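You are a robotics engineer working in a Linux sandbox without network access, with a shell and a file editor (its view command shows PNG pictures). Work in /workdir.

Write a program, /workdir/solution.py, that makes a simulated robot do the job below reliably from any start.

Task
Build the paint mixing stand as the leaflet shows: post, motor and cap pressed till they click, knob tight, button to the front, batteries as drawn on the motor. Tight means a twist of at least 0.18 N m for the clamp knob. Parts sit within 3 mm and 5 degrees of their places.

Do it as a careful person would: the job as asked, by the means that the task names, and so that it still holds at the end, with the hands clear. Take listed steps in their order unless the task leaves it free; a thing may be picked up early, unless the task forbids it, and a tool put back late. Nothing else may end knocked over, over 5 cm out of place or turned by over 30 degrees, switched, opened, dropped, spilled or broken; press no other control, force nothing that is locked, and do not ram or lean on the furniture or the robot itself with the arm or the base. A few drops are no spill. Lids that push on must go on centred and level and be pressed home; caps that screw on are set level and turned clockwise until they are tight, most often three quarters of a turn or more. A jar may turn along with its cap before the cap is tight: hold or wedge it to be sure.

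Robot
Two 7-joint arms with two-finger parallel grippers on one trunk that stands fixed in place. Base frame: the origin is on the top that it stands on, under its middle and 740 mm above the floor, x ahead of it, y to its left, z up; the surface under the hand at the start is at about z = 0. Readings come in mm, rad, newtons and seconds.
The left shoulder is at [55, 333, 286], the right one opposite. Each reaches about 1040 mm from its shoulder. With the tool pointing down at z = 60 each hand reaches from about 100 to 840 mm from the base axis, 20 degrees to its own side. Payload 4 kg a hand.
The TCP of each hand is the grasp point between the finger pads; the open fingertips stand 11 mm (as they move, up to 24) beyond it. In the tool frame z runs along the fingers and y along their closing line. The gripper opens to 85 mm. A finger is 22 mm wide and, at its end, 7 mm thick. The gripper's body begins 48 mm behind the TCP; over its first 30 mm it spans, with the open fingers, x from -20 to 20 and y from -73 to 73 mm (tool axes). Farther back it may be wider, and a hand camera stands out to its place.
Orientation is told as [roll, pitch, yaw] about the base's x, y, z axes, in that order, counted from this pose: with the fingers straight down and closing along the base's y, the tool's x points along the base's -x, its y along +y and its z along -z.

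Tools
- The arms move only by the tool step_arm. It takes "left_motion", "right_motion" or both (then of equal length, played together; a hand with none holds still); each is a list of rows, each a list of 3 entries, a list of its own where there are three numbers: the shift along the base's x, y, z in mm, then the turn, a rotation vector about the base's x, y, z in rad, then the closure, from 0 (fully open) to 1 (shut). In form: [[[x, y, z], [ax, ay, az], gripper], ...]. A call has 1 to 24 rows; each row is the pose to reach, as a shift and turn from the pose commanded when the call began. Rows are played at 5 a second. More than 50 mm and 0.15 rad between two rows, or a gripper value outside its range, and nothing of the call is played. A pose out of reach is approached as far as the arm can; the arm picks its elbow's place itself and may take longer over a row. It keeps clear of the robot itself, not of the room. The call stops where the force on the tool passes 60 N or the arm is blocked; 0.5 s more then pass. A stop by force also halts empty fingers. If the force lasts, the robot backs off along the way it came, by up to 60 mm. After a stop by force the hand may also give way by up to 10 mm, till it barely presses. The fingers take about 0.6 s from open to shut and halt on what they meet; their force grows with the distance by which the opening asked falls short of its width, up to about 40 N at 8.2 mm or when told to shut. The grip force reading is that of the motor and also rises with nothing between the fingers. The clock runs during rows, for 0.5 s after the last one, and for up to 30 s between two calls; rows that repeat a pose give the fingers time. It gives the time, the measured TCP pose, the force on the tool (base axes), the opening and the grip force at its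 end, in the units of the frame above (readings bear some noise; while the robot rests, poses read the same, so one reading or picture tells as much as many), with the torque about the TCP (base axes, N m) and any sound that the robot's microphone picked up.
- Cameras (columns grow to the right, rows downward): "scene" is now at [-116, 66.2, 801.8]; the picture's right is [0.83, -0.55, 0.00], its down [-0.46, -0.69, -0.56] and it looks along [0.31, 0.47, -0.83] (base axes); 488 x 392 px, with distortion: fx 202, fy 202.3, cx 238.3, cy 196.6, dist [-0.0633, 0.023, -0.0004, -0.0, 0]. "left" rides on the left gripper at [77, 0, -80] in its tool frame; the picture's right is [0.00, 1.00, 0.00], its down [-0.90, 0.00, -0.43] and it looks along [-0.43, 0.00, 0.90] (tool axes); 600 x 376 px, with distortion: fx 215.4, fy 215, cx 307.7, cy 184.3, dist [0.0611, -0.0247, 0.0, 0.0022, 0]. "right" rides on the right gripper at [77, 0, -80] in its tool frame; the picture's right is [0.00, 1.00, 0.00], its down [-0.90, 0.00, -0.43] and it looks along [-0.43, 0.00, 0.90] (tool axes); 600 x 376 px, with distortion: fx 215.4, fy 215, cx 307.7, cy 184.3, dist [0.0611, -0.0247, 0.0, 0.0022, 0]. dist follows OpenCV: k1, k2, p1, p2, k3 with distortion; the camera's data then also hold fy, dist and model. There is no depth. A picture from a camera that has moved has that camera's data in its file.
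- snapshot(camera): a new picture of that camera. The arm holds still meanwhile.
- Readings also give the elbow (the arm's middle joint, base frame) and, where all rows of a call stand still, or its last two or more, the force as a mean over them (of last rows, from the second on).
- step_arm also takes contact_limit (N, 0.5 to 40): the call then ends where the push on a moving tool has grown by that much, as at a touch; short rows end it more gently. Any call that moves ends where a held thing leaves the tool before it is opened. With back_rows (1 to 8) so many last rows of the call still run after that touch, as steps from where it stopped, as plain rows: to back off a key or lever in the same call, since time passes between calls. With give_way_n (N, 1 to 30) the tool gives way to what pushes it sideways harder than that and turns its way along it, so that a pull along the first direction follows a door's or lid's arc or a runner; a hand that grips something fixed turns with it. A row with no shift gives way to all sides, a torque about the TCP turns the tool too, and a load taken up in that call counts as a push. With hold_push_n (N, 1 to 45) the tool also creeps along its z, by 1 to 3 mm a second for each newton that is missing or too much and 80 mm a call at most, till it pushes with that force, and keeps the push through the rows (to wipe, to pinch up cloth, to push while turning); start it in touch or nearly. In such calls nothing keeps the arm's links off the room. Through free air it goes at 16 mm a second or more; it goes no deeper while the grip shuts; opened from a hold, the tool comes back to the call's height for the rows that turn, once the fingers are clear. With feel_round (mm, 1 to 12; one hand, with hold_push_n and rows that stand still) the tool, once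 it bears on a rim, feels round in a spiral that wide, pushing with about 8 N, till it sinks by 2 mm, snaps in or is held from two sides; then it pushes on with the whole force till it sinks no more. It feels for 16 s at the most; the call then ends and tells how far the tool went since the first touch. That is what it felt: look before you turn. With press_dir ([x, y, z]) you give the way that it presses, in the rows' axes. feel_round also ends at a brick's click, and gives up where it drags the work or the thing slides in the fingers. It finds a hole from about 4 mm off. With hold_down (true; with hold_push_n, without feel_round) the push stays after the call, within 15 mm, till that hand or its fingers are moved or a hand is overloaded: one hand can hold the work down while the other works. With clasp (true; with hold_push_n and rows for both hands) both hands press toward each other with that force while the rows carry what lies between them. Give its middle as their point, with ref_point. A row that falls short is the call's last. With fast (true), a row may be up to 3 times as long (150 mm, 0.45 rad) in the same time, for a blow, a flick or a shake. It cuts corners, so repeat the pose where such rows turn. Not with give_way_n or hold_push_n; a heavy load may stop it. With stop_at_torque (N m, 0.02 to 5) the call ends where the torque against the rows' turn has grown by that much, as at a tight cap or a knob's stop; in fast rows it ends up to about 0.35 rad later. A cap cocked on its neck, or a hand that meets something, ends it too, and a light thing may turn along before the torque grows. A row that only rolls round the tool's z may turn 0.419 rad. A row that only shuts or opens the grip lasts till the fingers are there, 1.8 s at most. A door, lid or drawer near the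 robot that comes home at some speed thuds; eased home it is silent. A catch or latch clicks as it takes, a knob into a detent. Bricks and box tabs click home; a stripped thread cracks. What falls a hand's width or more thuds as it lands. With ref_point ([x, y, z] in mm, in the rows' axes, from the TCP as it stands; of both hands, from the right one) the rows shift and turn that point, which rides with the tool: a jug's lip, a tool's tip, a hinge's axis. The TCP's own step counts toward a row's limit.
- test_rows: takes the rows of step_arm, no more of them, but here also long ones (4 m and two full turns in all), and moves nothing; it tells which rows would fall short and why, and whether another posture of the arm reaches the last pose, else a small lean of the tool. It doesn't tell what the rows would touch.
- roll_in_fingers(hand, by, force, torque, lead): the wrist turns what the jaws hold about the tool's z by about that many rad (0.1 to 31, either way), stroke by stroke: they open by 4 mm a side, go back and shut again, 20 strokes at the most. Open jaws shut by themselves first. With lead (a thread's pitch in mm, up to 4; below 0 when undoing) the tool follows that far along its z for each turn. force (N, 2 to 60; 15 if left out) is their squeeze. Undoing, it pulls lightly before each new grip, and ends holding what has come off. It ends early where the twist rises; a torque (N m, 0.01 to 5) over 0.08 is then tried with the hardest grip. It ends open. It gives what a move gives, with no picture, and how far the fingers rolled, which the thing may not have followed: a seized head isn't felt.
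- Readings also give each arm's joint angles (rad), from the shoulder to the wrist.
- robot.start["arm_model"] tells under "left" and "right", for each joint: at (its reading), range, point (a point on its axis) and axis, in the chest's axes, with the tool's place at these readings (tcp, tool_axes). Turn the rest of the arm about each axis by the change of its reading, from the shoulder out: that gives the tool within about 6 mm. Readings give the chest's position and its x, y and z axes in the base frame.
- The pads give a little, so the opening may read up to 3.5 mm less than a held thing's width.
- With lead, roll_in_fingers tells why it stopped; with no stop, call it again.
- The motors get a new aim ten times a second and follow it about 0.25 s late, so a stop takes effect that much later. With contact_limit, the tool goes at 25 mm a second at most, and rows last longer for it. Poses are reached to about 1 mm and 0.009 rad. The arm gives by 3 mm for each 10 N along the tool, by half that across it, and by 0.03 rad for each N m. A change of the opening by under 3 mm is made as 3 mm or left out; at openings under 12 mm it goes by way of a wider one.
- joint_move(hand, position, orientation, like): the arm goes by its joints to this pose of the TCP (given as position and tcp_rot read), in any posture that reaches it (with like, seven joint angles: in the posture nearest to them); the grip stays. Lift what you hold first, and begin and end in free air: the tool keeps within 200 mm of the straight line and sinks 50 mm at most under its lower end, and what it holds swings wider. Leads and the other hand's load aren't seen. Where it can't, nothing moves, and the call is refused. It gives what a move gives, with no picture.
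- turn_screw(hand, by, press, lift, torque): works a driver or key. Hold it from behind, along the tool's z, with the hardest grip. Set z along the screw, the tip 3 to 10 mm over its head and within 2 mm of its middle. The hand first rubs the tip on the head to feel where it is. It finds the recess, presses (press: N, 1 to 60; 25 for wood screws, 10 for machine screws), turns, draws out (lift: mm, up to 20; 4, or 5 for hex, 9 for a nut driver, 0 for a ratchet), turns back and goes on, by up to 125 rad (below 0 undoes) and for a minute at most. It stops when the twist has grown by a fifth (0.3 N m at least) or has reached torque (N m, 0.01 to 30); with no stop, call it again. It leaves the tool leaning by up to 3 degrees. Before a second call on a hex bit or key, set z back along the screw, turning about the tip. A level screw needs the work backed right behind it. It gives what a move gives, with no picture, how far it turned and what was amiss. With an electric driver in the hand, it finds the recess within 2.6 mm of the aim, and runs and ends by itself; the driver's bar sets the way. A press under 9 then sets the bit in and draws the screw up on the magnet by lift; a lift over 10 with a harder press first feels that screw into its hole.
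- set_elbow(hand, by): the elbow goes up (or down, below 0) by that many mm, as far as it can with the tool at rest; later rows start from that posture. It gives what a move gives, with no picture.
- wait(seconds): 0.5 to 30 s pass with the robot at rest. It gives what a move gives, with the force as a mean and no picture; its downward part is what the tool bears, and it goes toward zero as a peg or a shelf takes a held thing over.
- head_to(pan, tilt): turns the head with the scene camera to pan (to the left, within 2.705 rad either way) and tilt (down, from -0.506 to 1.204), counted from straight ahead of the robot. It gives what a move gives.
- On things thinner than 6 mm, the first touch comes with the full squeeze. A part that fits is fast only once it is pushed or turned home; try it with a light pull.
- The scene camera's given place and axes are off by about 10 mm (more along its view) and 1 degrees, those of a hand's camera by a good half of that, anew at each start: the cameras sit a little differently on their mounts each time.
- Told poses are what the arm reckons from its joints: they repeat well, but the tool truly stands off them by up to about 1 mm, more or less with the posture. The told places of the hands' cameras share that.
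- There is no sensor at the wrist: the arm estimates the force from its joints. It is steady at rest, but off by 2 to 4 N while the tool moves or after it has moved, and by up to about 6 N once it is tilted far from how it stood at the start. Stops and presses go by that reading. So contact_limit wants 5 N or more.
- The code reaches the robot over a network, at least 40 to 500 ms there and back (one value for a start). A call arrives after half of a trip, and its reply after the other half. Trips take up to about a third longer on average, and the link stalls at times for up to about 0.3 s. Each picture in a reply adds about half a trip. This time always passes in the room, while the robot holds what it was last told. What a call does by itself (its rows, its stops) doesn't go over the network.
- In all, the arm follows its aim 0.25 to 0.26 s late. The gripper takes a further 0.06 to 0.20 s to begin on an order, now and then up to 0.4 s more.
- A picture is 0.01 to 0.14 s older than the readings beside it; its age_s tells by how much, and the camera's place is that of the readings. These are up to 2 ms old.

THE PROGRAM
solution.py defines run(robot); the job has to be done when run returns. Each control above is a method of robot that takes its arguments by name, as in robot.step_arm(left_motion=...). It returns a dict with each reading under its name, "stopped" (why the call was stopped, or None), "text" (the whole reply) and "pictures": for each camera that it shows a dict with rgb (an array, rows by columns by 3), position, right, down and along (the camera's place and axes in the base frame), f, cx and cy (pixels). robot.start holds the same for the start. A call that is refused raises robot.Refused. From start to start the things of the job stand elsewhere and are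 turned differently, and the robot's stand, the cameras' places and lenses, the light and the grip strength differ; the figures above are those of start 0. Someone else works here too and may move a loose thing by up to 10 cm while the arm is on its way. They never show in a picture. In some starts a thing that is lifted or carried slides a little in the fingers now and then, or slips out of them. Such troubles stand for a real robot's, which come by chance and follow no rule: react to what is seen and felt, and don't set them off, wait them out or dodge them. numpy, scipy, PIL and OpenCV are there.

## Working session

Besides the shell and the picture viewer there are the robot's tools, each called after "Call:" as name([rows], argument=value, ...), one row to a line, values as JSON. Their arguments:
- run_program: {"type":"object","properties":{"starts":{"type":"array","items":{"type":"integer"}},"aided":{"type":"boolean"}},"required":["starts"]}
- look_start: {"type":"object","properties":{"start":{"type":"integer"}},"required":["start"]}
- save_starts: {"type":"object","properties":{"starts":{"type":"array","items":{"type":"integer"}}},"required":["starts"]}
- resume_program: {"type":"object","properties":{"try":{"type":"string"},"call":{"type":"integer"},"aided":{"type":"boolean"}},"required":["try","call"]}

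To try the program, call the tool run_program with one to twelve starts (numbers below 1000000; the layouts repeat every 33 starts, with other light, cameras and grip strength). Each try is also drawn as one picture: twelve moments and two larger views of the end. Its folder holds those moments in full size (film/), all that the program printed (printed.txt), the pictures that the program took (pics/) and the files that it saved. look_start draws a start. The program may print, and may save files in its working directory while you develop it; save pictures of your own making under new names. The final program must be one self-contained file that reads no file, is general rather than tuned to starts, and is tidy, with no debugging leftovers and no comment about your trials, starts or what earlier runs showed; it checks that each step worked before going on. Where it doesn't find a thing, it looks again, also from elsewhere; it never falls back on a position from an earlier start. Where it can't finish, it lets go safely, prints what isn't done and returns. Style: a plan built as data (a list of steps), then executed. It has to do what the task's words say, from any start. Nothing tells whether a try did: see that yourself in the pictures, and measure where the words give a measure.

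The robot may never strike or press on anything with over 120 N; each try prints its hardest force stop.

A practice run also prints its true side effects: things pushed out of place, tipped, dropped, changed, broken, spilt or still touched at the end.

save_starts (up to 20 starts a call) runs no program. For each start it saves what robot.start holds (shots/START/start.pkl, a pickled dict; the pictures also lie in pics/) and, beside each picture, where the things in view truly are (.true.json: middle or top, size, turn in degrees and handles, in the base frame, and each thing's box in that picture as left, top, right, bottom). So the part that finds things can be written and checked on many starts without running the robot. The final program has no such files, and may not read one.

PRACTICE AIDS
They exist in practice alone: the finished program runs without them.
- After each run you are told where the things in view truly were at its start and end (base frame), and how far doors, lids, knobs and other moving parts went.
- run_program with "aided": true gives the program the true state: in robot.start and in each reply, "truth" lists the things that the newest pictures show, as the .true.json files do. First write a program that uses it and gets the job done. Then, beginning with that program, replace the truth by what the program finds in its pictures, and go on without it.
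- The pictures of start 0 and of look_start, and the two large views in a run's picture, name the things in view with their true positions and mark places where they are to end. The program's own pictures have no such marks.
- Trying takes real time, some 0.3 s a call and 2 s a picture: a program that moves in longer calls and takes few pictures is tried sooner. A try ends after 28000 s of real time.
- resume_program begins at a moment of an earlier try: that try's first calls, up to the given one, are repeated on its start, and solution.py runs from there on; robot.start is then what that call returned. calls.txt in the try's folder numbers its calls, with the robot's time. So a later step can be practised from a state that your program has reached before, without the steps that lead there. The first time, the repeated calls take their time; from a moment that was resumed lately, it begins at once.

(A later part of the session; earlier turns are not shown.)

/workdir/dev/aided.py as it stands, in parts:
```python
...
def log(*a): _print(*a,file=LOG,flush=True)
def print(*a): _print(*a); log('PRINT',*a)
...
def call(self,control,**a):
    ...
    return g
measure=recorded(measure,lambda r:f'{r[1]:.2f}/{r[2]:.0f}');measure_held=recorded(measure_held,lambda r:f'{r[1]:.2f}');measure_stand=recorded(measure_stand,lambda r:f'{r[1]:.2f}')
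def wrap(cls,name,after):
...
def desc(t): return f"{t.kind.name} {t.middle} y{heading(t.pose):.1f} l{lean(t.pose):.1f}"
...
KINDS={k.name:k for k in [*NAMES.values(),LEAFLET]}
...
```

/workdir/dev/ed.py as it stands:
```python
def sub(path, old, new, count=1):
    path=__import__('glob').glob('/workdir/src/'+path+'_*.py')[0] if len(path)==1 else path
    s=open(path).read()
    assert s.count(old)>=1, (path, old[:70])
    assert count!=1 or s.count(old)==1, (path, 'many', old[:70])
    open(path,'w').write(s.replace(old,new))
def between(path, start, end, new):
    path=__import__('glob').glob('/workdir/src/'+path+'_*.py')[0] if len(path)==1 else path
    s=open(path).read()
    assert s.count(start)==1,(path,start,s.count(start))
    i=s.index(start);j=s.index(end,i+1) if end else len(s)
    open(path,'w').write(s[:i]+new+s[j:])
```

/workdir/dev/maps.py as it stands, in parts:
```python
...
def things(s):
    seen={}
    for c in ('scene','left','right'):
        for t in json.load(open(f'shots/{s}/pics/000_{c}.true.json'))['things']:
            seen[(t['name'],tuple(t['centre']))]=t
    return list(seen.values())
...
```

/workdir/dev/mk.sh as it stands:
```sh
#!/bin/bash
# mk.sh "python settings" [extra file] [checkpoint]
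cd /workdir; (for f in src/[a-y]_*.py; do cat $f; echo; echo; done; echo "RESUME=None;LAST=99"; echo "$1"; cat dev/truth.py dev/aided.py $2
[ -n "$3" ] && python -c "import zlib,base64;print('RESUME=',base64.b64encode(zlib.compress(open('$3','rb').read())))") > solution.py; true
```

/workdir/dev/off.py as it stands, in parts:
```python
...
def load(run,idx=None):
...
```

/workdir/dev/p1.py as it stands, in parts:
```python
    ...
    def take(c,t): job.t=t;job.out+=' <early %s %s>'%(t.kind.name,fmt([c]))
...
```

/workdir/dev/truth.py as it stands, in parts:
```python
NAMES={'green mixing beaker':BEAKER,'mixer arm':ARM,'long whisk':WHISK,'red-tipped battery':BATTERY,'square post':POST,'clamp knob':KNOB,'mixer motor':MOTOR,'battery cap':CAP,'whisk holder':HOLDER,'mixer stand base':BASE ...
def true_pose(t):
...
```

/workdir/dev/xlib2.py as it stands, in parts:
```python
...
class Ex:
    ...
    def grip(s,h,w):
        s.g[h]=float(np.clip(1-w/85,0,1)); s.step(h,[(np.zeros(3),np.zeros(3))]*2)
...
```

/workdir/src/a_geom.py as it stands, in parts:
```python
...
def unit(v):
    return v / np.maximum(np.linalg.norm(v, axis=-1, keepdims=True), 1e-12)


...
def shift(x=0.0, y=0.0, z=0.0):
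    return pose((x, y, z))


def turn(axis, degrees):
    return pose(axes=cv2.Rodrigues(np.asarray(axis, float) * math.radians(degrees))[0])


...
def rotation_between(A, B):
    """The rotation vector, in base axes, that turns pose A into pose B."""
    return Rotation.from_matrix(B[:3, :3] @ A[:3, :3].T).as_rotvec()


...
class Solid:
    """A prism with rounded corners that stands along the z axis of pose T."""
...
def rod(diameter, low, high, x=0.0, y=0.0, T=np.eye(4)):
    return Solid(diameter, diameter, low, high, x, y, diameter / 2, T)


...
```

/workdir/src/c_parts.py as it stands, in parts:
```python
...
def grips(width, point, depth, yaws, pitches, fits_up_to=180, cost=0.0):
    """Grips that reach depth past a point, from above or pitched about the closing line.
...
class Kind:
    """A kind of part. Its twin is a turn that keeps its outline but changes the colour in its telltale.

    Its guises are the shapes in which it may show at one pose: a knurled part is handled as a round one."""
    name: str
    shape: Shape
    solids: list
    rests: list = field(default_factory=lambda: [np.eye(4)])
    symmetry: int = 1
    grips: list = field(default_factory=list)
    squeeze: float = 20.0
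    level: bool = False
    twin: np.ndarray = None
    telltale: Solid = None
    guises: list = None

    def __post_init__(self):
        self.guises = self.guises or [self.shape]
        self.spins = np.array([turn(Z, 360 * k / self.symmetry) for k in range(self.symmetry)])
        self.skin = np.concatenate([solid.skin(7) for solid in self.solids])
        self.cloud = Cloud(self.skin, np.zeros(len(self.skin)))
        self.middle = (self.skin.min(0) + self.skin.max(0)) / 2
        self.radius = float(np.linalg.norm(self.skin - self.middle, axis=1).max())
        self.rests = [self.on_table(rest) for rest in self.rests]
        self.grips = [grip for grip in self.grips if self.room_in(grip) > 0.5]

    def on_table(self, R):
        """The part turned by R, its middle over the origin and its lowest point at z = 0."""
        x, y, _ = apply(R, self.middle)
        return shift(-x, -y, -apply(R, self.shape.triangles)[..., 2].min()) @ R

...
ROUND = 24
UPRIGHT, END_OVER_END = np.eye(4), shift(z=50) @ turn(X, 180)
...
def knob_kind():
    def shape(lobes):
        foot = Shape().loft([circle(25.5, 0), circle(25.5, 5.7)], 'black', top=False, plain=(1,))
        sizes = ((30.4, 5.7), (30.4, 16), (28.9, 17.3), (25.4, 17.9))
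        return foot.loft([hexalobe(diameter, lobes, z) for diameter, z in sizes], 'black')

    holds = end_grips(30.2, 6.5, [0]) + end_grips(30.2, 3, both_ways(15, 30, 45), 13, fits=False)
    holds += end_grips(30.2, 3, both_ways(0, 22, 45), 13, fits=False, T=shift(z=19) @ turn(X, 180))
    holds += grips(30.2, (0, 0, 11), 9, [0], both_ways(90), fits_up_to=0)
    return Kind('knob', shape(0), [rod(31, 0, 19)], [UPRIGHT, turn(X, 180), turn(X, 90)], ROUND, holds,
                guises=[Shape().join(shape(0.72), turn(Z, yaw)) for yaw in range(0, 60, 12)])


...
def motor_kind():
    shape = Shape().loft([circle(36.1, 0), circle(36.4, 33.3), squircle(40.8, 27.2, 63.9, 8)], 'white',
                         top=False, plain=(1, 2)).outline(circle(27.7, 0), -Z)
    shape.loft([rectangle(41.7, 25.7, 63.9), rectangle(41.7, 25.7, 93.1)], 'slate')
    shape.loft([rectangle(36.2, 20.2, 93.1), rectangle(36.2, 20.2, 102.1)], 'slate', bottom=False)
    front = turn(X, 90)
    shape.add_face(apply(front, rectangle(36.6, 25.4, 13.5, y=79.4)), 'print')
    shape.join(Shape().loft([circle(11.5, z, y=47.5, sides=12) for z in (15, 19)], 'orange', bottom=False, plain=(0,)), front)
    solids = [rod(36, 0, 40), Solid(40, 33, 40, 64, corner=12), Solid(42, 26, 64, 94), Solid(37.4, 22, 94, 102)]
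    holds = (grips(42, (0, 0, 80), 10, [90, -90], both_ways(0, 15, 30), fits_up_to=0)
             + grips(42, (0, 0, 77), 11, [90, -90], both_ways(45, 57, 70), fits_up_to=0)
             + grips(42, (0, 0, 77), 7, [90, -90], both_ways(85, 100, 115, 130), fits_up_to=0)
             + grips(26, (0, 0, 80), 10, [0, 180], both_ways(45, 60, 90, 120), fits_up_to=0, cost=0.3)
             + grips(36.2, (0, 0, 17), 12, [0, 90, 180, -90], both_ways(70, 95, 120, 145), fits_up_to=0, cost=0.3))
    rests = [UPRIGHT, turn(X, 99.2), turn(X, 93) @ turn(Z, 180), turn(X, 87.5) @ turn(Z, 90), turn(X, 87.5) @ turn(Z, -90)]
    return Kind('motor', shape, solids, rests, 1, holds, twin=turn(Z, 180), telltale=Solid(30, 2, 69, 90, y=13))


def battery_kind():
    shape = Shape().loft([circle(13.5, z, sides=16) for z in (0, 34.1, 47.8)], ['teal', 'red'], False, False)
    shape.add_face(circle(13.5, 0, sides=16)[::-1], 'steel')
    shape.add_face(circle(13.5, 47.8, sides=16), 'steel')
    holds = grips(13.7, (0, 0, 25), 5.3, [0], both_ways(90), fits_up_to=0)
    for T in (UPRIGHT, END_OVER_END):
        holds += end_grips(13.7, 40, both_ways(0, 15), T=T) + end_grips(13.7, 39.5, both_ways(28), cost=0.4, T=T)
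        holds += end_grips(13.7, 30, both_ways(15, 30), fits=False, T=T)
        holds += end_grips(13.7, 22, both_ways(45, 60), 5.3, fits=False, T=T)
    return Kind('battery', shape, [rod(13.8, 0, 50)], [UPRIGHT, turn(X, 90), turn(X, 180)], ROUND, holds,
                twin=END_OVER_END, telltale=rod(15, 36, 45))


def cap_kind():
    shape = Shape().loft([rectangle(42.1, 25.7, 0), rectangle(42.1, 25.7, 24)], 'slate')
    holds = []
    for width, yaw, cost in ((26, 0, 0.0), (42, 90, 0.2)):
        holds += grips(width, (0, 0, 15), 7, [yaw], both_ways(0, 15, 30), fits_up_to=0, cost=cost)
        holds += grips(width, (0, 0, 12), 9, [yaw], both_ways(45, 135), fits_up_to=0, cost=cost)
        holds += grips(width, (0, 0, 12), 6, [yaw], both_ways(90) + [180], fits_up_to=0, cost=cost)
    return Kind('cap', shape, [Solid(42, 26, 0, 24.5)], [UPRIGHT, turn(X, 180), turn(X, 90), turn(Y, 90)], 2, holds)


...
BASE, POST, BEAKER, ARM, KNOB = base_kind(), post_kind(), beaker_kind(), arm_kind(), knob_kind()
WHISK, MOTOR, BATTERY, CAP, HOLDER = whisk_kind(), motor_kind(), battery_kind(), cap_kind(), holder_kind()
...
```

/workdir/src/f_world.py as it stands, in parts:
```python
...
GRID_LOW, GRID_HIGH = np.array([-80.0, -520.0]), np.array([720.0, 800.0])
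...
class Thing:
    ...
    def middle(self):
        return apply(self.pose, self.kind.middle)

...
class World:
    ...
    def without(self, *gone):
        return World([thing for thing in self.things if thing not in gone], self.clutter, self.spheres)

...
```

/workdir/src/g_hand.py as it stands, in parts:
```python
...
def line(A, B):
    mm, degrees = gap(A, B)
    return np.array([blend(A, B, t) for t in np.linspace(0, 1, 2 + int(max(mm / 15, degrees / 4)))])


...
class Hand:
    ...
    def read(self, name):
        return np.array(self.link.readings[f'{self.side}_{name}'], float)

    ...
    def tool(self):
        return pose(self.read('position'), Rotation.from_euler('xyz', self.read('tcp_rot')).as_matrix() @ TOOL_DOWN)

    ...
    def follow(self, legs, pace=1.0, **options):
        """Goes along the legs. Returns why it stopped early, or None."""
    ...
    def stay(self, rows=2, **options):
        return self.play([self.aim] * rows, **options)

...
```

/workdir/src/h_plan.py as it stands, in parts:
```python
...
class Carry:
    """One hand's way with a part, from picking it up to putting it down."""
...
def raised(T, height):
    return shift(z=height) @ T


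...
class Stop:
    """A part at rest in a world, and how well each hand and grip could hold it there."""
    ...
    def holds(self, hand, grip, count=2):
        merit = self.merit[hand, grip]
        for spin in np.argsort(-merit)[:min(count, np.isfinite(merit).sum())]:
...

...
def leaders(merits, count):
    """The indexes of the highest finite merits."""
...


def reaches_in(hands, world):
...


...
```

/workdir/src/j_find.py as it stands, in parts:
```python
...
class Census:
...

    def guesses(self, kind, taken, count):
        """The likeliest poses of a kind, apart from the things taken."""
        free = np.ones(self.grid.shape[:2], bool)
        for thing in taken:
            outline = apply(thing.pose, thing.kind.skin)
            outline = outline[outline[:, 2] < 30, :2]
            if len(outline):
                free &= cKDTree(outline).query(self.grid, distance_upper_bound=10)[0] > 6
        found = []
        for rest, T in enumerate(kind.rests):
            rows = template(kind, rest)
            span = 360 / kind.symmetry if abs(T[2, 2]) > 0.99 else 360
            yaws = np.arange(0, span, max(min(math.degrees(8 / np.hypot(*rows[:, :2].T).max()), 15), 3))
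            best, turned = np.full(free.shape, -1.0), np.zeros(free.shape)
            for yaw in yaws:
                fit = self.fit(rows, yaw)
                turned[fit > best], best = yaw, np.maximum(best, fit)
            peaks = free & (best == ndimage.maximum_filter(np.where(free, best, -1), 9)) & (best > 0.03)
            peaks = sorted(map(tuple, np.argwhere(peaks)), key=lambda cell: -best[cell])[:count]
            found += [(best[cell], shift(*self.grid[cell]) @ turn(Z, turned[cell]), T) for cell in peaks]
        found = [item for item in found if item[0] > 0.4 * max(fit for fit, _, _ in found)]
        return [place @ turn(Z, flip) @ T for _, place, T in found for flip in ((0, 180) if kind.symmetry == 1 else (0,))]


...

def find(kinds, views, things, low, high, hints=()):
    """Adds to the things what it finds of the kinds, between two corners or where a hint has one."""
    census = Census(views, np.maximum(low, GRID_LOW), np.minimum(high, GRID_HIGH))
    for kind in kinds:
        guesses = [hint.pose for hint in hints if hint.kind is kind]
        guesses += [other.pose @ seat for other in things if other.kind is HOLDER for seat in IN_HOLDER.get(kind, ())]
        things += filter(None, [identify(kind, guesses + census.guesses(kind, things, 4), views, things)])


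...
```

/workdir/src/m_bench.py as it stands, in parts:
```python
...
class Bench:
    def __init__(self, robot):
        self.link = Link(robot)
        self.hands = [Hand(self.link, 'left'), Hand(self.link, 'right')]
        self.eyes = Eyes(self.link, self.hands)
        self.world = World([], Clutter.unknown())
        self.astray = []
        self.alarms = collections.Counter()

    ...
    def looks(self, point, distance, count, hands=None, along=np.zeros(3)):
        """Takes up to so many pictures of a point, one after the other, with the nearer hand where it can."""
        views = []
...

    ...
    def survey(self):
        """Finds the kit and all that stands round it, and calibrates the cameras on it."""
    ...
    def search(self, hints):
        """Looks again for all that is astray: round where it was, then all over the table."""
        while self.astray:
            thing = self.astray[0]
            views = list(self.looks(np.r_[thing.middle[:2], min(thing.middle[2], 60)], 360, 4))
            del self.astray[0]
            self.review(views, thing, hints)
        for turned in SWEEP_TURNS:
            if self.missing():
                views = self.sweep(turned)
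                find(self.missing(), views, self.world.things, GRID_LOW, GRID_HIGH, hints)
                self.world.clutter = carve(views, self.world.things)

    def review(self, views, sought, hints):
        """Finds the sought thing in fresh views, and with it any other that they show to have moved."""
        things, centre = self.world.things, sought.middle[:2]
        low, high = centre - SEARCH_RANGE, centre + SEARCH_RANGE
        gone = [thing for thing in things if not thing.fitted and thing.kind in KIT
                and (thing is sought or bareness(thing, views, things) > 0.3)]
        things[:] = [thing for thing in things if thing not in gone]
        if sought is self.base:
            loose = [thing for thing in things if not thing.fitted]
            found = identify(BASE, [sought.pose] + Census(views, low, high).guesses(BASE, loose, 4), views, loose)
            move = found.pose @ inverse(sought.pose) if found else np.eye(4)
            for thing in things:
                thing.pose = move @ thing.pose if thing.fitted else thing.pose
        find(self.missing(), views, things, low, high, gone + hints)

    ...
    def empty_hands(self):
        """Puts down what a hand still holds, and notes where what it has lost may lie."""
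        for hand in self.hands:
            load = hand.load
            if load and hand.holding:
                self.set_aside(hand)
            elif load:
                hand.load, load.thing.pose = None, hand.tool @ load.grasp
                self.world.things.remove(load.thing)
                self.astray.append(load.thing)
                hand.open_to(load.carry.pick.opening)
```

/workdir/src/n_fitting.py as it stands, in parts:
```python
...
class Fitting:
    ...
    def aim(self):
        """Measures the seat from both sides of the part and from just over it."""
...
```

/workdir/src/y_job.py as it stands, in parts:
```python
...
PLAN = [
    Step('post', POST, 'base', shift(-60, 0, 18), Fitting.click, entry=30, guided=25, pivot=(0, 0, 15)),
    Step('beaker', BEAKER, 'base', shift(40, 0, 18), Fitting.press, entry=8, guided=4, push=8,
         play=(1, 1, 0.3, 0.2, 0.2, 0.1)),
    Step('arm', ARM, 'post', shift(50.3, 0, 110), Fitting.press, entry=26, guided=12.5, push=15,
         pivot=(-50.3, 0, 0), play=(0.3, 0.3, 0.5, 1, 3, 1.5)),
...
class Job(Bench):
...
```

```bash
cd /workdir; python - <<'E'
exec(open('dev/ed.py').read())
sub('c','''    Its guises are the shapes in which it may show at one pose: a knurled part is handled as a round one."""''',
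'''    It is laid out in one of its rests; after a fall it may also lie in one of its odd rests.
    Its guises are the shapes in which it may show at one pose: a knurled part is handled as a round one."""''')
sub('c','''    guises: list = None
''','''    guises: list = None
    odd_rests: list = field(default_factory=list)
''')
sub('c','''        self.rests = [self.on_table(rest) for rest in self.rests]''','''        self.rests = [self.on_table(rest) for rest in self.rests + self.odd_rests]''')
sub('c','''[UPRIGHT, turn(X, 180), turn(X, 90)], ROUND, holds,
''','''[UPRIGHT], ROUND, holds, odd_rests=[turn(X, 180), turn(X, 90)],
''')
sub('c','''[UPRIGHT, turn(X, 90), turn(X, 180)], ROUND, holds,
                twin=END_OVER_END, telltale=rod(15, 36, 45))''','''[UPRIGHT, turn(X, 90)], ROUND, holds,
                twin=END_OVER_END, telltale=rod(15, 36, 45), odd_rests=[turn(X, 180)])''')
sub('c','''[UPRIGHT, turn(X, 180), turn(X, 90), turn(Y, 90)], 2, holds)''','''[UPRIGHT], 2, holds,
                odd_rests=[turn(X, 180), turn(X, 90), turn(Y, 90)])''')
sub('c','''    rests = [UPRIGHT, turn(X, 99.2), turn(X, 93) @ turn(Z, 180), turn(X, 87.5) @ turn(Z, 90), turn(X, 87.5) @ turn(Z, -90)]
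    return Kind('motor', shape, solids, rests, 1, holds, twin=turn(Z, 180), telltale=Solid(30, 2, 69, 90, y=13))''','''    return Kind('motor', shape, solids, [UPRIGHT, turn(X, 99.2), turn(X, 93) @ turn(Z, 180)], 1, holds,
                twin=turn(Z, 180), telltale=Solid(30, 2, 69, 90, y=13),
                odd_rests=[turn(X, 87.5) @ turn(Z, side) for side in (90, -90)])''')
sub('j','def guesses(self, kind, taken, count):','def guesses(self, kind, taken, count, fallen=False):')
sub('j','for rest, T in enumerate(kind.rests):','for rest, T in enumerate(kind.rests if fallen else kind.rests[:len(kind.rests) - len(kind.odd_rests)]):')
sub('j','def find(kinds, views, things, low, high, hints=()):','def find(kinds, views, things, low, high, hints=(), fallen=()):')
sub('j','census.guesses(kind, things, 4), views','census.guesses(kind, things, 4, kind in fallen), views')
sub('m','''        self.astray = []
''','''        self.astray, self.fallen = [], set()
''')
sub('m','GRID_LOW, GRID_HIGH, hints)','GRID_LOW, GRID_HIGH, hints, self.fallen)')
sub('m','low, high, gone + hints)','low, high, gone + hints, self.fallen)')
sub('m','''                self.astray.append(load.thing)
''','''                self.astray.append(load.thing)
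                self.fallen.add(load.thing.kind)
''')
sub('dev/aided.py',"r[1]:.2f}');measure_stand","r[1]:.2f}');measure_stand")
E
cat > dev/x_drop.py <<'E'
import random
_play=Hand.play
def play(s,poses,**o):
    L=s.load
    if L and not o and DROPS.get(L.thing.kind.name,0)>0 and len(poses)>=5 and s.holding and poses[0] is not poses[1]:
        DROPS[L.thing.kind.name]-=1;k=min(RNG.randint(*DROP_ROWS),len(poses));asked=s.asked
        rows=[[(T[:3,3]-s.aim[:3,3]).tolist(),rotation_between(s.aim,T).tolist(),1-(asked if i<k-2 else L.carry.grip.width+8)/85] for i,T in enumerate(poses[:k])]
        s.link.call('step_arm',**{f'{s.side}_motion':rows});s.aim=s.tool;s.stay();log('PRINT INJECTED',L.thing.kind.name,s.tool[:3,3])
        return 'dropped'
    return _play(s,poses,**o)
Hand.play=play
_init2=Job.__init__
def init2(job,robot):
    global RNG
    RNG=random.Random(int(robot.start['left_position'][0]*10+robot.start['left_position'][1]*10)+SEED);_init2(job,robot)
Job.__init__=init2
_review=Bench.review
def review(s,views,sought,hints):
    _review(s,views,sought,hints)
    c={(tuple(t['centre']),t['yaw'],t['tilt']) for v in views for t in v.truth or [] if NAMES.get(t['name']) is sought.kind}
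    log(f'PRINT FOUND [{views[0].n}..]',*[desc(t) for t in s.world.things if t.kind is sought.kind and not t.fitted],'TRUE',*c)
Bench.review=review
E
cat > dev/x_land.py <<'E'
def build(job):
    job.survey();job.built['base']=job.base
    for k in KINDS.values():
        for g in k.grips: g.fits=True
    for kind in (CAP,KNOB,CAP,KNOB,ARM,BATTERY,MOTOR,WHISK,CAP,KNOB):
        try:
            th=[t for t in job.world.things if t.kind is kind and (kind is not BATTERY or t.middle[2]<28)][0]
            step=[s for s in PLAN if s.kind is kind][0]
            stop=Stop(reaches_in(job.hands,job.world.without(th)),kind,th.pose,True);h,k=leaders(stop.best,1)[0];hold=next(stop.holds(h,k))
            c=Carry(job.hands[h],kind.grips[k],hold,hold,0);job.take(c,th);DROPS[kind.name]=1
            c.hand.follow([line(c.hand.aim,shift(*(70*unit(np.r_[(280,100)-c.hand.aim[:2,3],0]) if kind is WHISK or RNG.random()<.5 else (0,0,0)))@raised(c.hand.aim,200 if kind is not WHISK else 60)@shift(y=90*(kind is WHISK)))]) if kind is not WHISK else c.hand.follow([line(c.hand.aim,shift(-150,0,20)@c.hand.aim)])
            job.empty_hands();job.astray.clear()
            views=list(job.looks(np.r_[c.hand.tool[:2,3],20],360,4));job.review(views,th,[])
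            job.world.things[:]=[t for t in job.world.things if t.kind is not kind or t.middle[2]>28 and kind is BATTERY]
            tr=[t for v in views for t in v.truth if NAMES.get(t['name']) is kind and (kind is not BATTERY or t['centre'][2]<28)]
            if tr:
                list(job.looks(np.array(tr[0]['centre']),190,2))
                if tr[0]['tilt']<3: job.world.things.append(Thing(kind,true_pose(tr[0])))
        except (Setback,IndexError) as e: print(kind.name,repr(e)); job.astray.clear()
Job.build=build
E
dev/mk.sh "DROPS={};SEED=0;DROP_ROWS=(4,7)" "dev/x_drop.py dev/x_land.py"
```

```text
(no output)
```

Call:
run_program(starts=[1,13,22,28], aided=true)

```text
start 1: the program ran to its end; ended at 822 s after 340 calls; force stops 0; side effects: ms cell a on the floor; picture: runs/019_start1/film.png
truly, at the start (base frame, mm): green mixing beaker middle [119.0, -166.0, 39.0], turned -75.0 degrees; mixer arm middle [168.0, 220.0, 10.0], turned 103.0 degrees; long whisk middle [369.0, -117.0, 101.0], turned -103.0 degrees; red-tipped battery middle [213.0, 9.0, 25.0], turned -68.0 degrees; red-tipped battery middle [381.0, -67.0, 31.0], turned -103.0 degrees; square post middle [389.0, 273.0, 68.0], turned -64.0 degrees; clamp knob middle [313.0, 354.0, 10.0], turned -98.0 degrees; mixer motor middle [287.0, 283.0, 19.0], turned -33.0 degrees; battery cap middle [233.0, -60.0, 12.0], turned 40.0 degrees; whisk holder middle [379.0, -71.0, 74.0], turned -103.0 degrees; mixer leaflet middle [554.0, 115.0, 133.0], turned -94.0 degrees; orange spinner arm middle [335.0, -240.0, 13.0], turned 0.0 degrees; blue spinner arm middle [335.0, -305.0, 13.0], turned 0.0 degrees; mixer stand base middle [295.0, 124.0, 24.0], turned -90.0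 degrees; spinner leaflet middle [569.0, -440.0, 133.0], turned -90.0 degrees; canvas peg middle [185.0, -240.0, 15.0], turned -90.0 degrees
truly, at the end (base frame, mm): green mixing beaker middle [119.0, -166.0, 39.0], turned -75.0 degrees; mixer arm middle [137.0, 214.0, 10.0], turned 92.0 degrees; long whisk middle [146.0, -128.0, 10.0], turned 95.0 degrees; red-tipped battery middle [381.0, -67.0, 31.0], turned -103.0 degrees; square post middle [389.0, 273.0, 68.0], turned -64.0 degrees; clamp knob middle [259.0, 254.0, 10.0], turned 169.0 degrees; mixer motor middle [329.0, 249.0, 21.0], turned 107.0 degrees; battery cap middle [282.0, -75.0, 13.0], turned 156.0 degrees; mixer stand base middle [295.0, 124.0, 24.0], turned -90.0 degrees; mixer leaflet middle [554.0, 115.0, 133.0], turned -94.0 degrees; whisk holder middle [380.0, -71.0, 74.0], turned -103.0 degrees
Not done: post, beaker, arm, knob, whisk, motor, left battery, right battery, cap

start 13: the program ran to its end; ended at 690 s after 319 calls; force stops 0; side effects: ms knob on the floor; picture: runs/019_start13/film.png
truly, at the start (base frame, mm): green mixing beaker middle [104.0, -79.0, 39.0], turned 2.0 degrees; mixer arm middle [81.0, 185.0, 10.0], turned -68.0 degrees; long whisk middle [332.0, -143.0, 101.0], turned -69.0 degrees; red-tipped battery middle [434.0, 96.0, 25.0], turned 152.0 degrees; red-tipped battery middle [313.0, -94.0, 31.0], turned -69.0 degrees; square post middle [506.0, 262.0, 68.0], turned -90.0 degrees; clamp knob middle [209.0, 294.0, 10.0], turned -52.0 degrees; mixer motor middle [384.0, 261.0, 51.0], turned -57.0 degrees; battery cap middle [180.0, -50.0, 12.0], turned 53.0 degrees; mixer leaflet middle [571.0, 9.0, 133.0], turned -94.0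 degrees; mixer stand base middle [295.0, 124.0, 24.0], turned -90.0 degrees; spinner leaflet middle [569.0, -440.0, 133.0], turned -90.0 degrees; orange spinner arm middle [335.0, -240.0, 13.0], turned 0.0 degrees; blue spinner arm middle [335.0, -305.0, 13.0], turned 0.0 degrees; whisk holder middle [315.0, -99.0, 74.0], turned -69.0 degrees; spinner base middle [310.0, -440.0, 40.0], turned -90.0 degrees
truly, at the end (base frame, mm): green mixing beaker middle [104.0, -79.0, 39.0], turned 2.0 degrees; mixer arm middle [74.0, 150.0, 8.0], turned -82.0 degrees; long whisk middle [140.0, -196.0, 10.0], turned -86.0 degrees; red-tipped battery middle [342.0, 64.0, 25.0], turned 129.0 degrees; red-tipped battery middle [313.0, -94.0, 31.0], turned -69.0 degrees; square post middle [507.0, 262.0, 68.0], turned -90.0 degrees; mixer motor middle [443.0, 253.0, 19.0], turned 103.0 degrees; battery cap middle [238.0, -77.0, 12.0], turned 144.0 degrees; mixer stand base middle [295.0, 124.0, 24.0], turned -90.0 degrees; whisk holder middle [315.0, -99.0, 74.0], turned -69.0 degrees; mixer leaflet middle [571.0, 9.0, 133.0], turned -94.0 degrees
cap IndexError('list index out of range')
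Not done: post, beaker, arm, knob, whisk, motor, left battery, right battery, cap

start 22: the program ran to its end; ended at 704 s after 310 calls; force stops 0; side effects: ms cell a on the floor; picture: runs/019_start22/film.png
truly, at the start (base frame, mm): green mixing beaker middle [400.0, 130.0, 39.0], turned 86.0 degrees; mixer arm middle [134.0, 185.0, 10.0], turned -95.0 degrees; long whisk middle [327.0, -137.0, 101.0], turned -102.0 degrees; red-tipped battery middle [316.0, 281.0, 25.0], turned -168.0 degrees; red-tipped battery middle [338.0, -86.0, 31.0], turned -102.0 degrees; square post middle [402.0, 283.0, 68.0], turned -126.0 degrees; clamp knob middle [349.0, 369.0, 10.0], turned -92.0 degrees; mixer motor middle [244.0, 281.0, 51.0], turned -85.0 degrees; battery cap middle [131.0, -83.0, 12.0], turned 113.0 degrees; whisk holder middle [337.0, -91.0, 74.0], turned -102.0 degrees; mixer leaflet middle [549.0, 91.0, 133.0], turned -89.0 degrees; orange spinner arm middle [335.0, -240.0, 13.0], turned 0.0 degrees; mixer stand base middle [295.0, 124.0, 24.0], turned -90.0 degrees; blue spinner arm middle [335.0, -305.0, 13.0], turned 0.0 degrees; canvas peg middle [185.0, -240.0, 15.0], turned -90.0 degrees; canvas peg middle [185.0, -295.0, 15.0], turned -90.0 degrees
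truly, at the end (base frame, mm): green mixing beaker middle [400.0, 130.0, 39.0], turned 86.0 degrees; mixer arm middle [124.0, 191.0, 10.0], turned -106.0 degrees; long whisk middle [167.0, -136.0, 10.0], turned -88.0 degrees; red-tipped battery middle [338.0, -86.0, 31.0], turned -102.0 degrees; square post middle [402.0, 283.0, 68.0], turned -126.0 degrees; clamp knob middle [251.0, 332.0, 10.0], turned -122.0 degrees; mixer motor middle [180.0, 278.0, 20.0], turned 103.0 degrees; battery cap middle [80.0, -93.0, 13.0], turned 133.0 degrees; mixer stand base middle [295.0, 124.0, 24.0], turned -90.0 degrees; mixer leaflet middle [549.0, 91.0, 133.0], turned -89.0 degrees; whisk holder middle [337.0, -91.0, 74.0], turned -102.0 degrees
cap Setback('the cap has been moved')
cap Setback('the cap has been moved')
Not done: post, beaker, arm, knob, whisk, motor, left battery, right battery, cap

start 28: the program ran to its end; ended at 835 s after 349 calls; force stops 0; side effects: none; picture: runs/019_start28/film.png
truly, at the start (base frame, mm): green mixing beaker middle [132.0, 43.0, 39.0], turned 169.0 degrees; mixer arm middle [437.0, 268.0, 10.0], turned 91.0 degrees; long whisk middle [417.0, -103.0, 101.0], turned -64.0 degrees; red-tipped battery middle [62.0, 120.0, 25.0], turned 76.0 degrees; red-tipped battery middle [394.0, -56.0, 31.0], turned -64.0 degrees; square post middle [375.0, 329.0, 68.0], turned -94.0 degrees; clamp knob middle [198.0, 258.0, 10.0], turned -69.0 degrees; mixer motor middle [284.0, 297.0, 19.0], turned -126.0 degrees; battery cap middle [141.0, -98.0, 12.0], turned -93.0 degrees; mixer leaflet middle [569.0, 120.0, 133.0], turned -90.0 degrees; whisk holder middle [396.0, -61.0, 74.0], turned -64.0 degrees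; orange spinner arm middle [335.0, -240.0, 13.0], turned 0.0 degrees; mixer stand base middle [295.0, 125.0, 24.0], turned -90.0 degrees; blue spinner arm middle [335.0, -305.0, 13.0], turned 0.0 degrees; spinner leaflet middle [569.0, -440.0, 133.0], turned -90.0 degrees; canvas peg middle [185.0, -240.0, 15.0], turned -90.0 degrees
truly, at the end (base frame, mm): green mixing beaker middle [132.0, 43.0, 39.0], turned 169.0 degrees; mixer arm middle [414.0, 239.0, 10.0], turned 81.0 degrees; long whisk middle [177.0, -99.0, 10.0], turned -88.0 degrees; red-tipped battery middle [45.0, 81.0, 7.0], turned 159.0 degrees; red-tipped battery middle [394.0, -56.0, 31.0], turned -64.0 degrees; square post middle [377.0, 329.0, 68.0], turned -91.0 degrees; clamp knob middle [144.0, 109.0, 10.0], turned 26.0 degrees; mixer motor middle [349.0, 303.0, 20.0], turned 91.0 degrees; battery cap middle [204.0, 12.0, 21.0], turned -90.0 degrees; mixer stand base middle [295.0, 125.0, 24.0], turned -90.0 degrees; whisk holder middle [396.0, -61.0, 74.0], turned -64.0 degrees; canvas peg middle [185.0, -240.0, 15.0], turned -90.0 degrees; mixer leaflet middle [569.0, 120.0, 133.0], turned -90.0 degrees; orange spinner arm middle [335.0, -240.0, 13.0], turned 0.0 degrees; canvas peg middle [185.0, -295.0, 15.0], turned -90.0 degrees
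arm Setback('a move was stopped: stopped in row 18 (left hand): the arm was blocked (forearm on something outside); the commanded pose is now the measured one')
Not done: post, beaker, arm, knob, whisk, motor, left battery, right battery, cap
```

```bash
cd /workdir; for d in runs/019*; do echo == $d; grep -h "^PRINT" $d/log.txt | cut -c7-140 | sed 's/INJECTED [a-z]*//; s/FOUND//' | tr -s ' ' | paste -sd' ' | sed 's/) \+\[/)\n[/g'; done
```

```text
== runs/019_start1
 [232. -59.8 217.6]  [23..] cap [230.9 -58.2 11.7] y57.5 l180.0 TRUE ((231.0, -59.0, 12.0), 58.0, 0)
[315.2 359.3 196.7]  [32..] knob [302.5 350.5 9.5] y-12.9 l0.0 TRUE ((303.0, 350.0, 10.0), -89.0, 0)
[230.9 -58.8 217.6]  [41..] cap [142.2 -42.6 12.8] y-165.2 l90.0 TRUE ((143.0, -44.0, 13.0), 15.0, 90)
[298.2 291.7 273.6]  [50..] knob [197.2 259.2 15.2] y-143.4 l90.0 TRUE ((198.0, 258.0, 15.0), 35.0, 90)
[169. 214.1 177.5]  [59..] arm [136. 213.5 10.2] y92.2 l0.0 TRUE ((137.0, 214.0, 10.0), 92.0, 0)
[213. 8.3 250.4]  [68..] battery [380.1 -66.7 31. ] y-98.8 l180.0 TRUE ((148.0, 154.0, -733.0), -84.0, 90) ((381.0, -67.0, 31.0), -103.0, 180)
[302.4 306. 198.4]  [75..] motor [326. 242.5 20.3] y-151.3 l87.5 TRUE ((325.0, 247.0, 22.0), 114.0, 86)
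[ 219. -117.2 324.9]  [84..] whisk [ 144.5 -127.7 9.9] y-87.3 l88.0 TRUE ((146.0, -128.0, 10.0), 95.0, 88)
[143. -43.4 244.7]  [93..] cap [282.2 -73.5 12.8] y156.2 l90.0 TRUE ((282.0, -75.0, 13.0), 156.0, 90)
[255.3 219.6 245.5]  [102..] knob [258. 253.5 8.4] y0.2 l180.0 TRUE ((259.0, 254.0, 10.0), 169.0, 180) Not done: post, beaker, arm, knob, whisk, motor, left battery, right battery, cap
== runs/019_start13
 [215. 2.9 246.6]  [23..] cap [209.7 -67.6 12.2] y114.5 l0.0 TRUE ((209.0, -66.0, 12.0), 113.0, 180)
[209.7 293.8 179.2]  [32..] knob [208.3 295.8 9.5] y-3.6 l0.0 TRUE ((208.0, 296.0, 10.0), -64.0, 0) cap IndexError('list index out of range')
[209.3 296.2 216.6]  [41..] knob [208.2 296.2 9.5] y-14.2 l0.0 TRUE ((208.0, 296.0, 10.0), -65.0, 0)
[143.8 155.6 244. ]  [50..] arm [ 73.4 149.9 10.2] y-83.1 l0.0 TRUE ((74.0, 150.0, 8.0), -82.0, 177)
[364.8 96.9 294.2]  [59..] battery [313.2 -94.2 31. ] y-67.8 l180.0 TRUE ((342.0, 64.0, 25.0), 129.0, 90) ((313.0, -94.0, 31.0), -69.0, 180)
[355.1 215.9 278.3]  [68..] motor [444.5 252.6 19.9] y103.4 l99.2 TRUE ((443.0, 253.0, 19.0), 103.0, 99)
[ 194.7 -143.1 323.1]  [77..] whisk [ 139.5 -195.9 9.9] y-87.3 l88.0 TRUE ((140.0, -196.0, 10.0), -86.0, 88)
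[209. -67. 215.6]  [86..] cap [237.8 -78.2 11.7] y146.1 l180.0 TRUE ((238.0, -77.0, 12.0), 144.0, 180)
[208.7 296.9 179. ]  [95..] TRUE ((-171.0, 759.0, -725.0), -159.0, 90) Not done: post, beaker, arm, knob, whisk, motor, left battery, right battery, cap
== runs/019_start22
cap Setback('the cap has been moved')
[347.7 368. 245.4]  [25..] knob [340.2 369.4 9.5] y11.9 l0.0 TRUE ((341.0, 370.0, 10.0), -83.0, 0) cap Setback('the cap has been moved')
[325.9 305.6 245.6]  [35..] knob [327.3 316. 9.5] y-7.2 l0.0 TRUE ((328.0, 316.0, 10.0), -94.0, 0)
[134. 178.5 175.9]  [44..] arm [124.1 191.8 10.2] y-105.7 l0.0 TRUE ((124.0, 191.0, 10.0), -106.0, 0)
[321.2 278.1 297.1]  [53..] battery [337.6 -85.4 31. ] y-102.6 l180.0 battery [273.6 321.6 6.8] y-132.9 l90.0 TRUE ((338.0, -86.0, 31.0), -102.0,   [258.9 212.1 322.9]  [62..] motor [178.7 277. 20.3] y103.5 l87.5 TRUE ((180.0, 278.0, 20.0), 103.0, 87)
[ 218. -137.2 319.2]  [71..] whisk [ 166.1 -136.2 9.9] y-91.1 l88.0 TRUE ((167.0, -136.0, 10.0), -88.0, 88)
[ 52.7 -96.4 183.5]  [80..] cap [ 79.6 -91.8 12.8] y133.3 l90.0 TRUE ((80.0, -93.0, 13.0), 133.0, 90)
[315.5 271.8 177. ]  [89..] knob [251.4 332.1 9.5] y-2.0 l0.0 TRUE ((251.0, 332.0, 10.0), -122.0, 0) Not done: post, beaker, arm, knob, whisk, motor, left battery, right battery, cap
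== runs/019_start28
 [172. -53.4 217.7]  [23..] cap [166.8 -63.9 11.8] y85.8 l180.0 TRUE ((166.0, -64.0, 12.0), -95.0, 0)
[198.2 257. 179.4]  [32..] knob [186.4 248.5 9.5] y-4.6 l0.0 TRUE ((187.0, 248.0, 10.0), -77.0, 0)
[197.9 -19.9 217.7]  [41..] cap [191.1 -30.2 11.8] y86.1 l180.0 TRUE ((191.0, -31.0, 12.0), -94.0, 0)
[185.5 248.2 260.7]  [50..] knob [160.8 111. 8.4] y-2.3 l180.0 TRUE ((161.0, 111.0, 10.0), 58.0, 180)
[400.8 228.9 211.6] arm Setback('a move was stopped: stopped in row 18 (left hand): the arm was blocked (forearm on something outside); the commanded pose  [ 61.6 119.3 250.2]  [63..] battery [393.8 -55.7 31. ] y-63.1 l180.0 battery [45.2 79.9 6.8] y-21.4 l90.0 TRUE ((45.0, 81.0, 7.0), 159.0, 90) ((394  [262.6 311.4 264.1]  [70..] motor [347.2 303.6 20.3] y90.8 l87.5 TRUE ((349.0, 303.0, 20.0), 91.0, 87)
[ 266.9 -103.1 324.8]  [79..] whisk [176.8 -98.8 9.9] y-91.2 l88.0 TRUE ((177.0, -99.0, 10.0), -88.0, 88)
[227.6 22.7 247.6]  [88..] cap [203.6 12.3 21. ] y-179.0 l90.0 TRUE ((204.0, 12.0, 21.0), -90.0, 90)
[230.9 104.2 255.9]  [97..] knob [143.7 109.3 8.4] y2.8 l180.0 TRUE ((144.0, 109.0, 10.0), 26.0, 180) Not done: post, beaker, arm, knob, whisk, motor, left battery, right battery, cap
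```

```bash
cd /workdir && ls && ls src dev && wc -l src/*.py && cat dev/mk.sh
```

```text
dev
pics
runs
shots
shots.pkl
solution.py
src
start0
dev:
aided.py
ba.py
ba_004_start1.pkl
c1.py
c2.py
c3.py
c4.py
cal012.pkl
cal_014_start13.pkl
cal_014_start22.pkl
cal_014_start26.pkl
cal_016_start0.pkl
cal_016_start1.pkl
cal_016_start10.pkl
cal_016_start11.pkl
cal_016_start2.pkl
cal_016_start3.pkl
cal_016_start4.pkl
cal_016_start5.pkl
cal_016_start6.pkl
cal_016_start7.pkl
cal_016_start8.pkl
cal_016_start9.pkl
cov.py
e1.py
e2.py
e3.py
e4.py
e5.py
e6.py
ed.py
ehead.py
emodels.py
f1.py
f2.py
f3.py
fake.py
g1.py
g2.py
joint.py
k1.py
k2.py
k3.py
k4.py
k5.py
k6.py
k7.py
lay.py
list.py
list.txt
m.png
m2.png
maps.py
mk.sh
mont.py
o1.txt
o2.txt
off.py
ortho.py
p1.py
p2.py
p3.py
p4.py
p5.py
p6.py
q1.py
q2.py
q3.py
q4.py
q5.py
q6.py
sh.py
sum.sh
sv.txt
t1.py
t2.py
truth.py
w1.py
w_start0.pkl
w_start1.pkl
w_start10.pkl
w_start11.pkl
w_start13.pkl
w_start2.pkl
w_start22.pkl
w_start26.pkl
w_start3.pkl
w_start4.pkl
w_start5.pkl
w_start6.pkl
w_start7.pkl
w_start8.pkl
w_start9.pkl
x0.py
x1.py
x_drop.py
x_land.py
xlib.py
xlib2.py

src:
a_geom.py
b_body.py
c_parts.py
d_view.py
e_kin.py
f_world.py
g_hand.py
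h_plan.py
i_see.py
j_find.py
k_eyes.py
m_bench.py
n_fitting.py
y_job.py
   259 src/a_geom.py
    56 src/b_body.py
   210 src/c_parts.py
   213 src/d_view.py
    94 src/e_kin.py
   106 src/f_world.py
   135 src/g_hand.py
   350 src/h_plan.py
    82 src/i_see.py
   255 src/j_find.py
    46 src/k_eyes.py
   319 src/m_bench.py
   128 src/n_fitting.py
   225 src/y_job.py
  2478 total
#!/bin/bash
# mk.sh "python settings" [extra file] [checkpoint]
cd /workdir; (for f in src/[a-y]_*.py; do cat $f; echo; echo; done; echo "RESUME=None;LAST=99"; echo "$1"; cat dev/truth.py dev/aided.py $2
[ -n "$3" ] && python -c "import zlib,base64;print('RESUME=',base64.b64encode(zlib.compress(open('$3','rb').read())))") > solution.py; true
```

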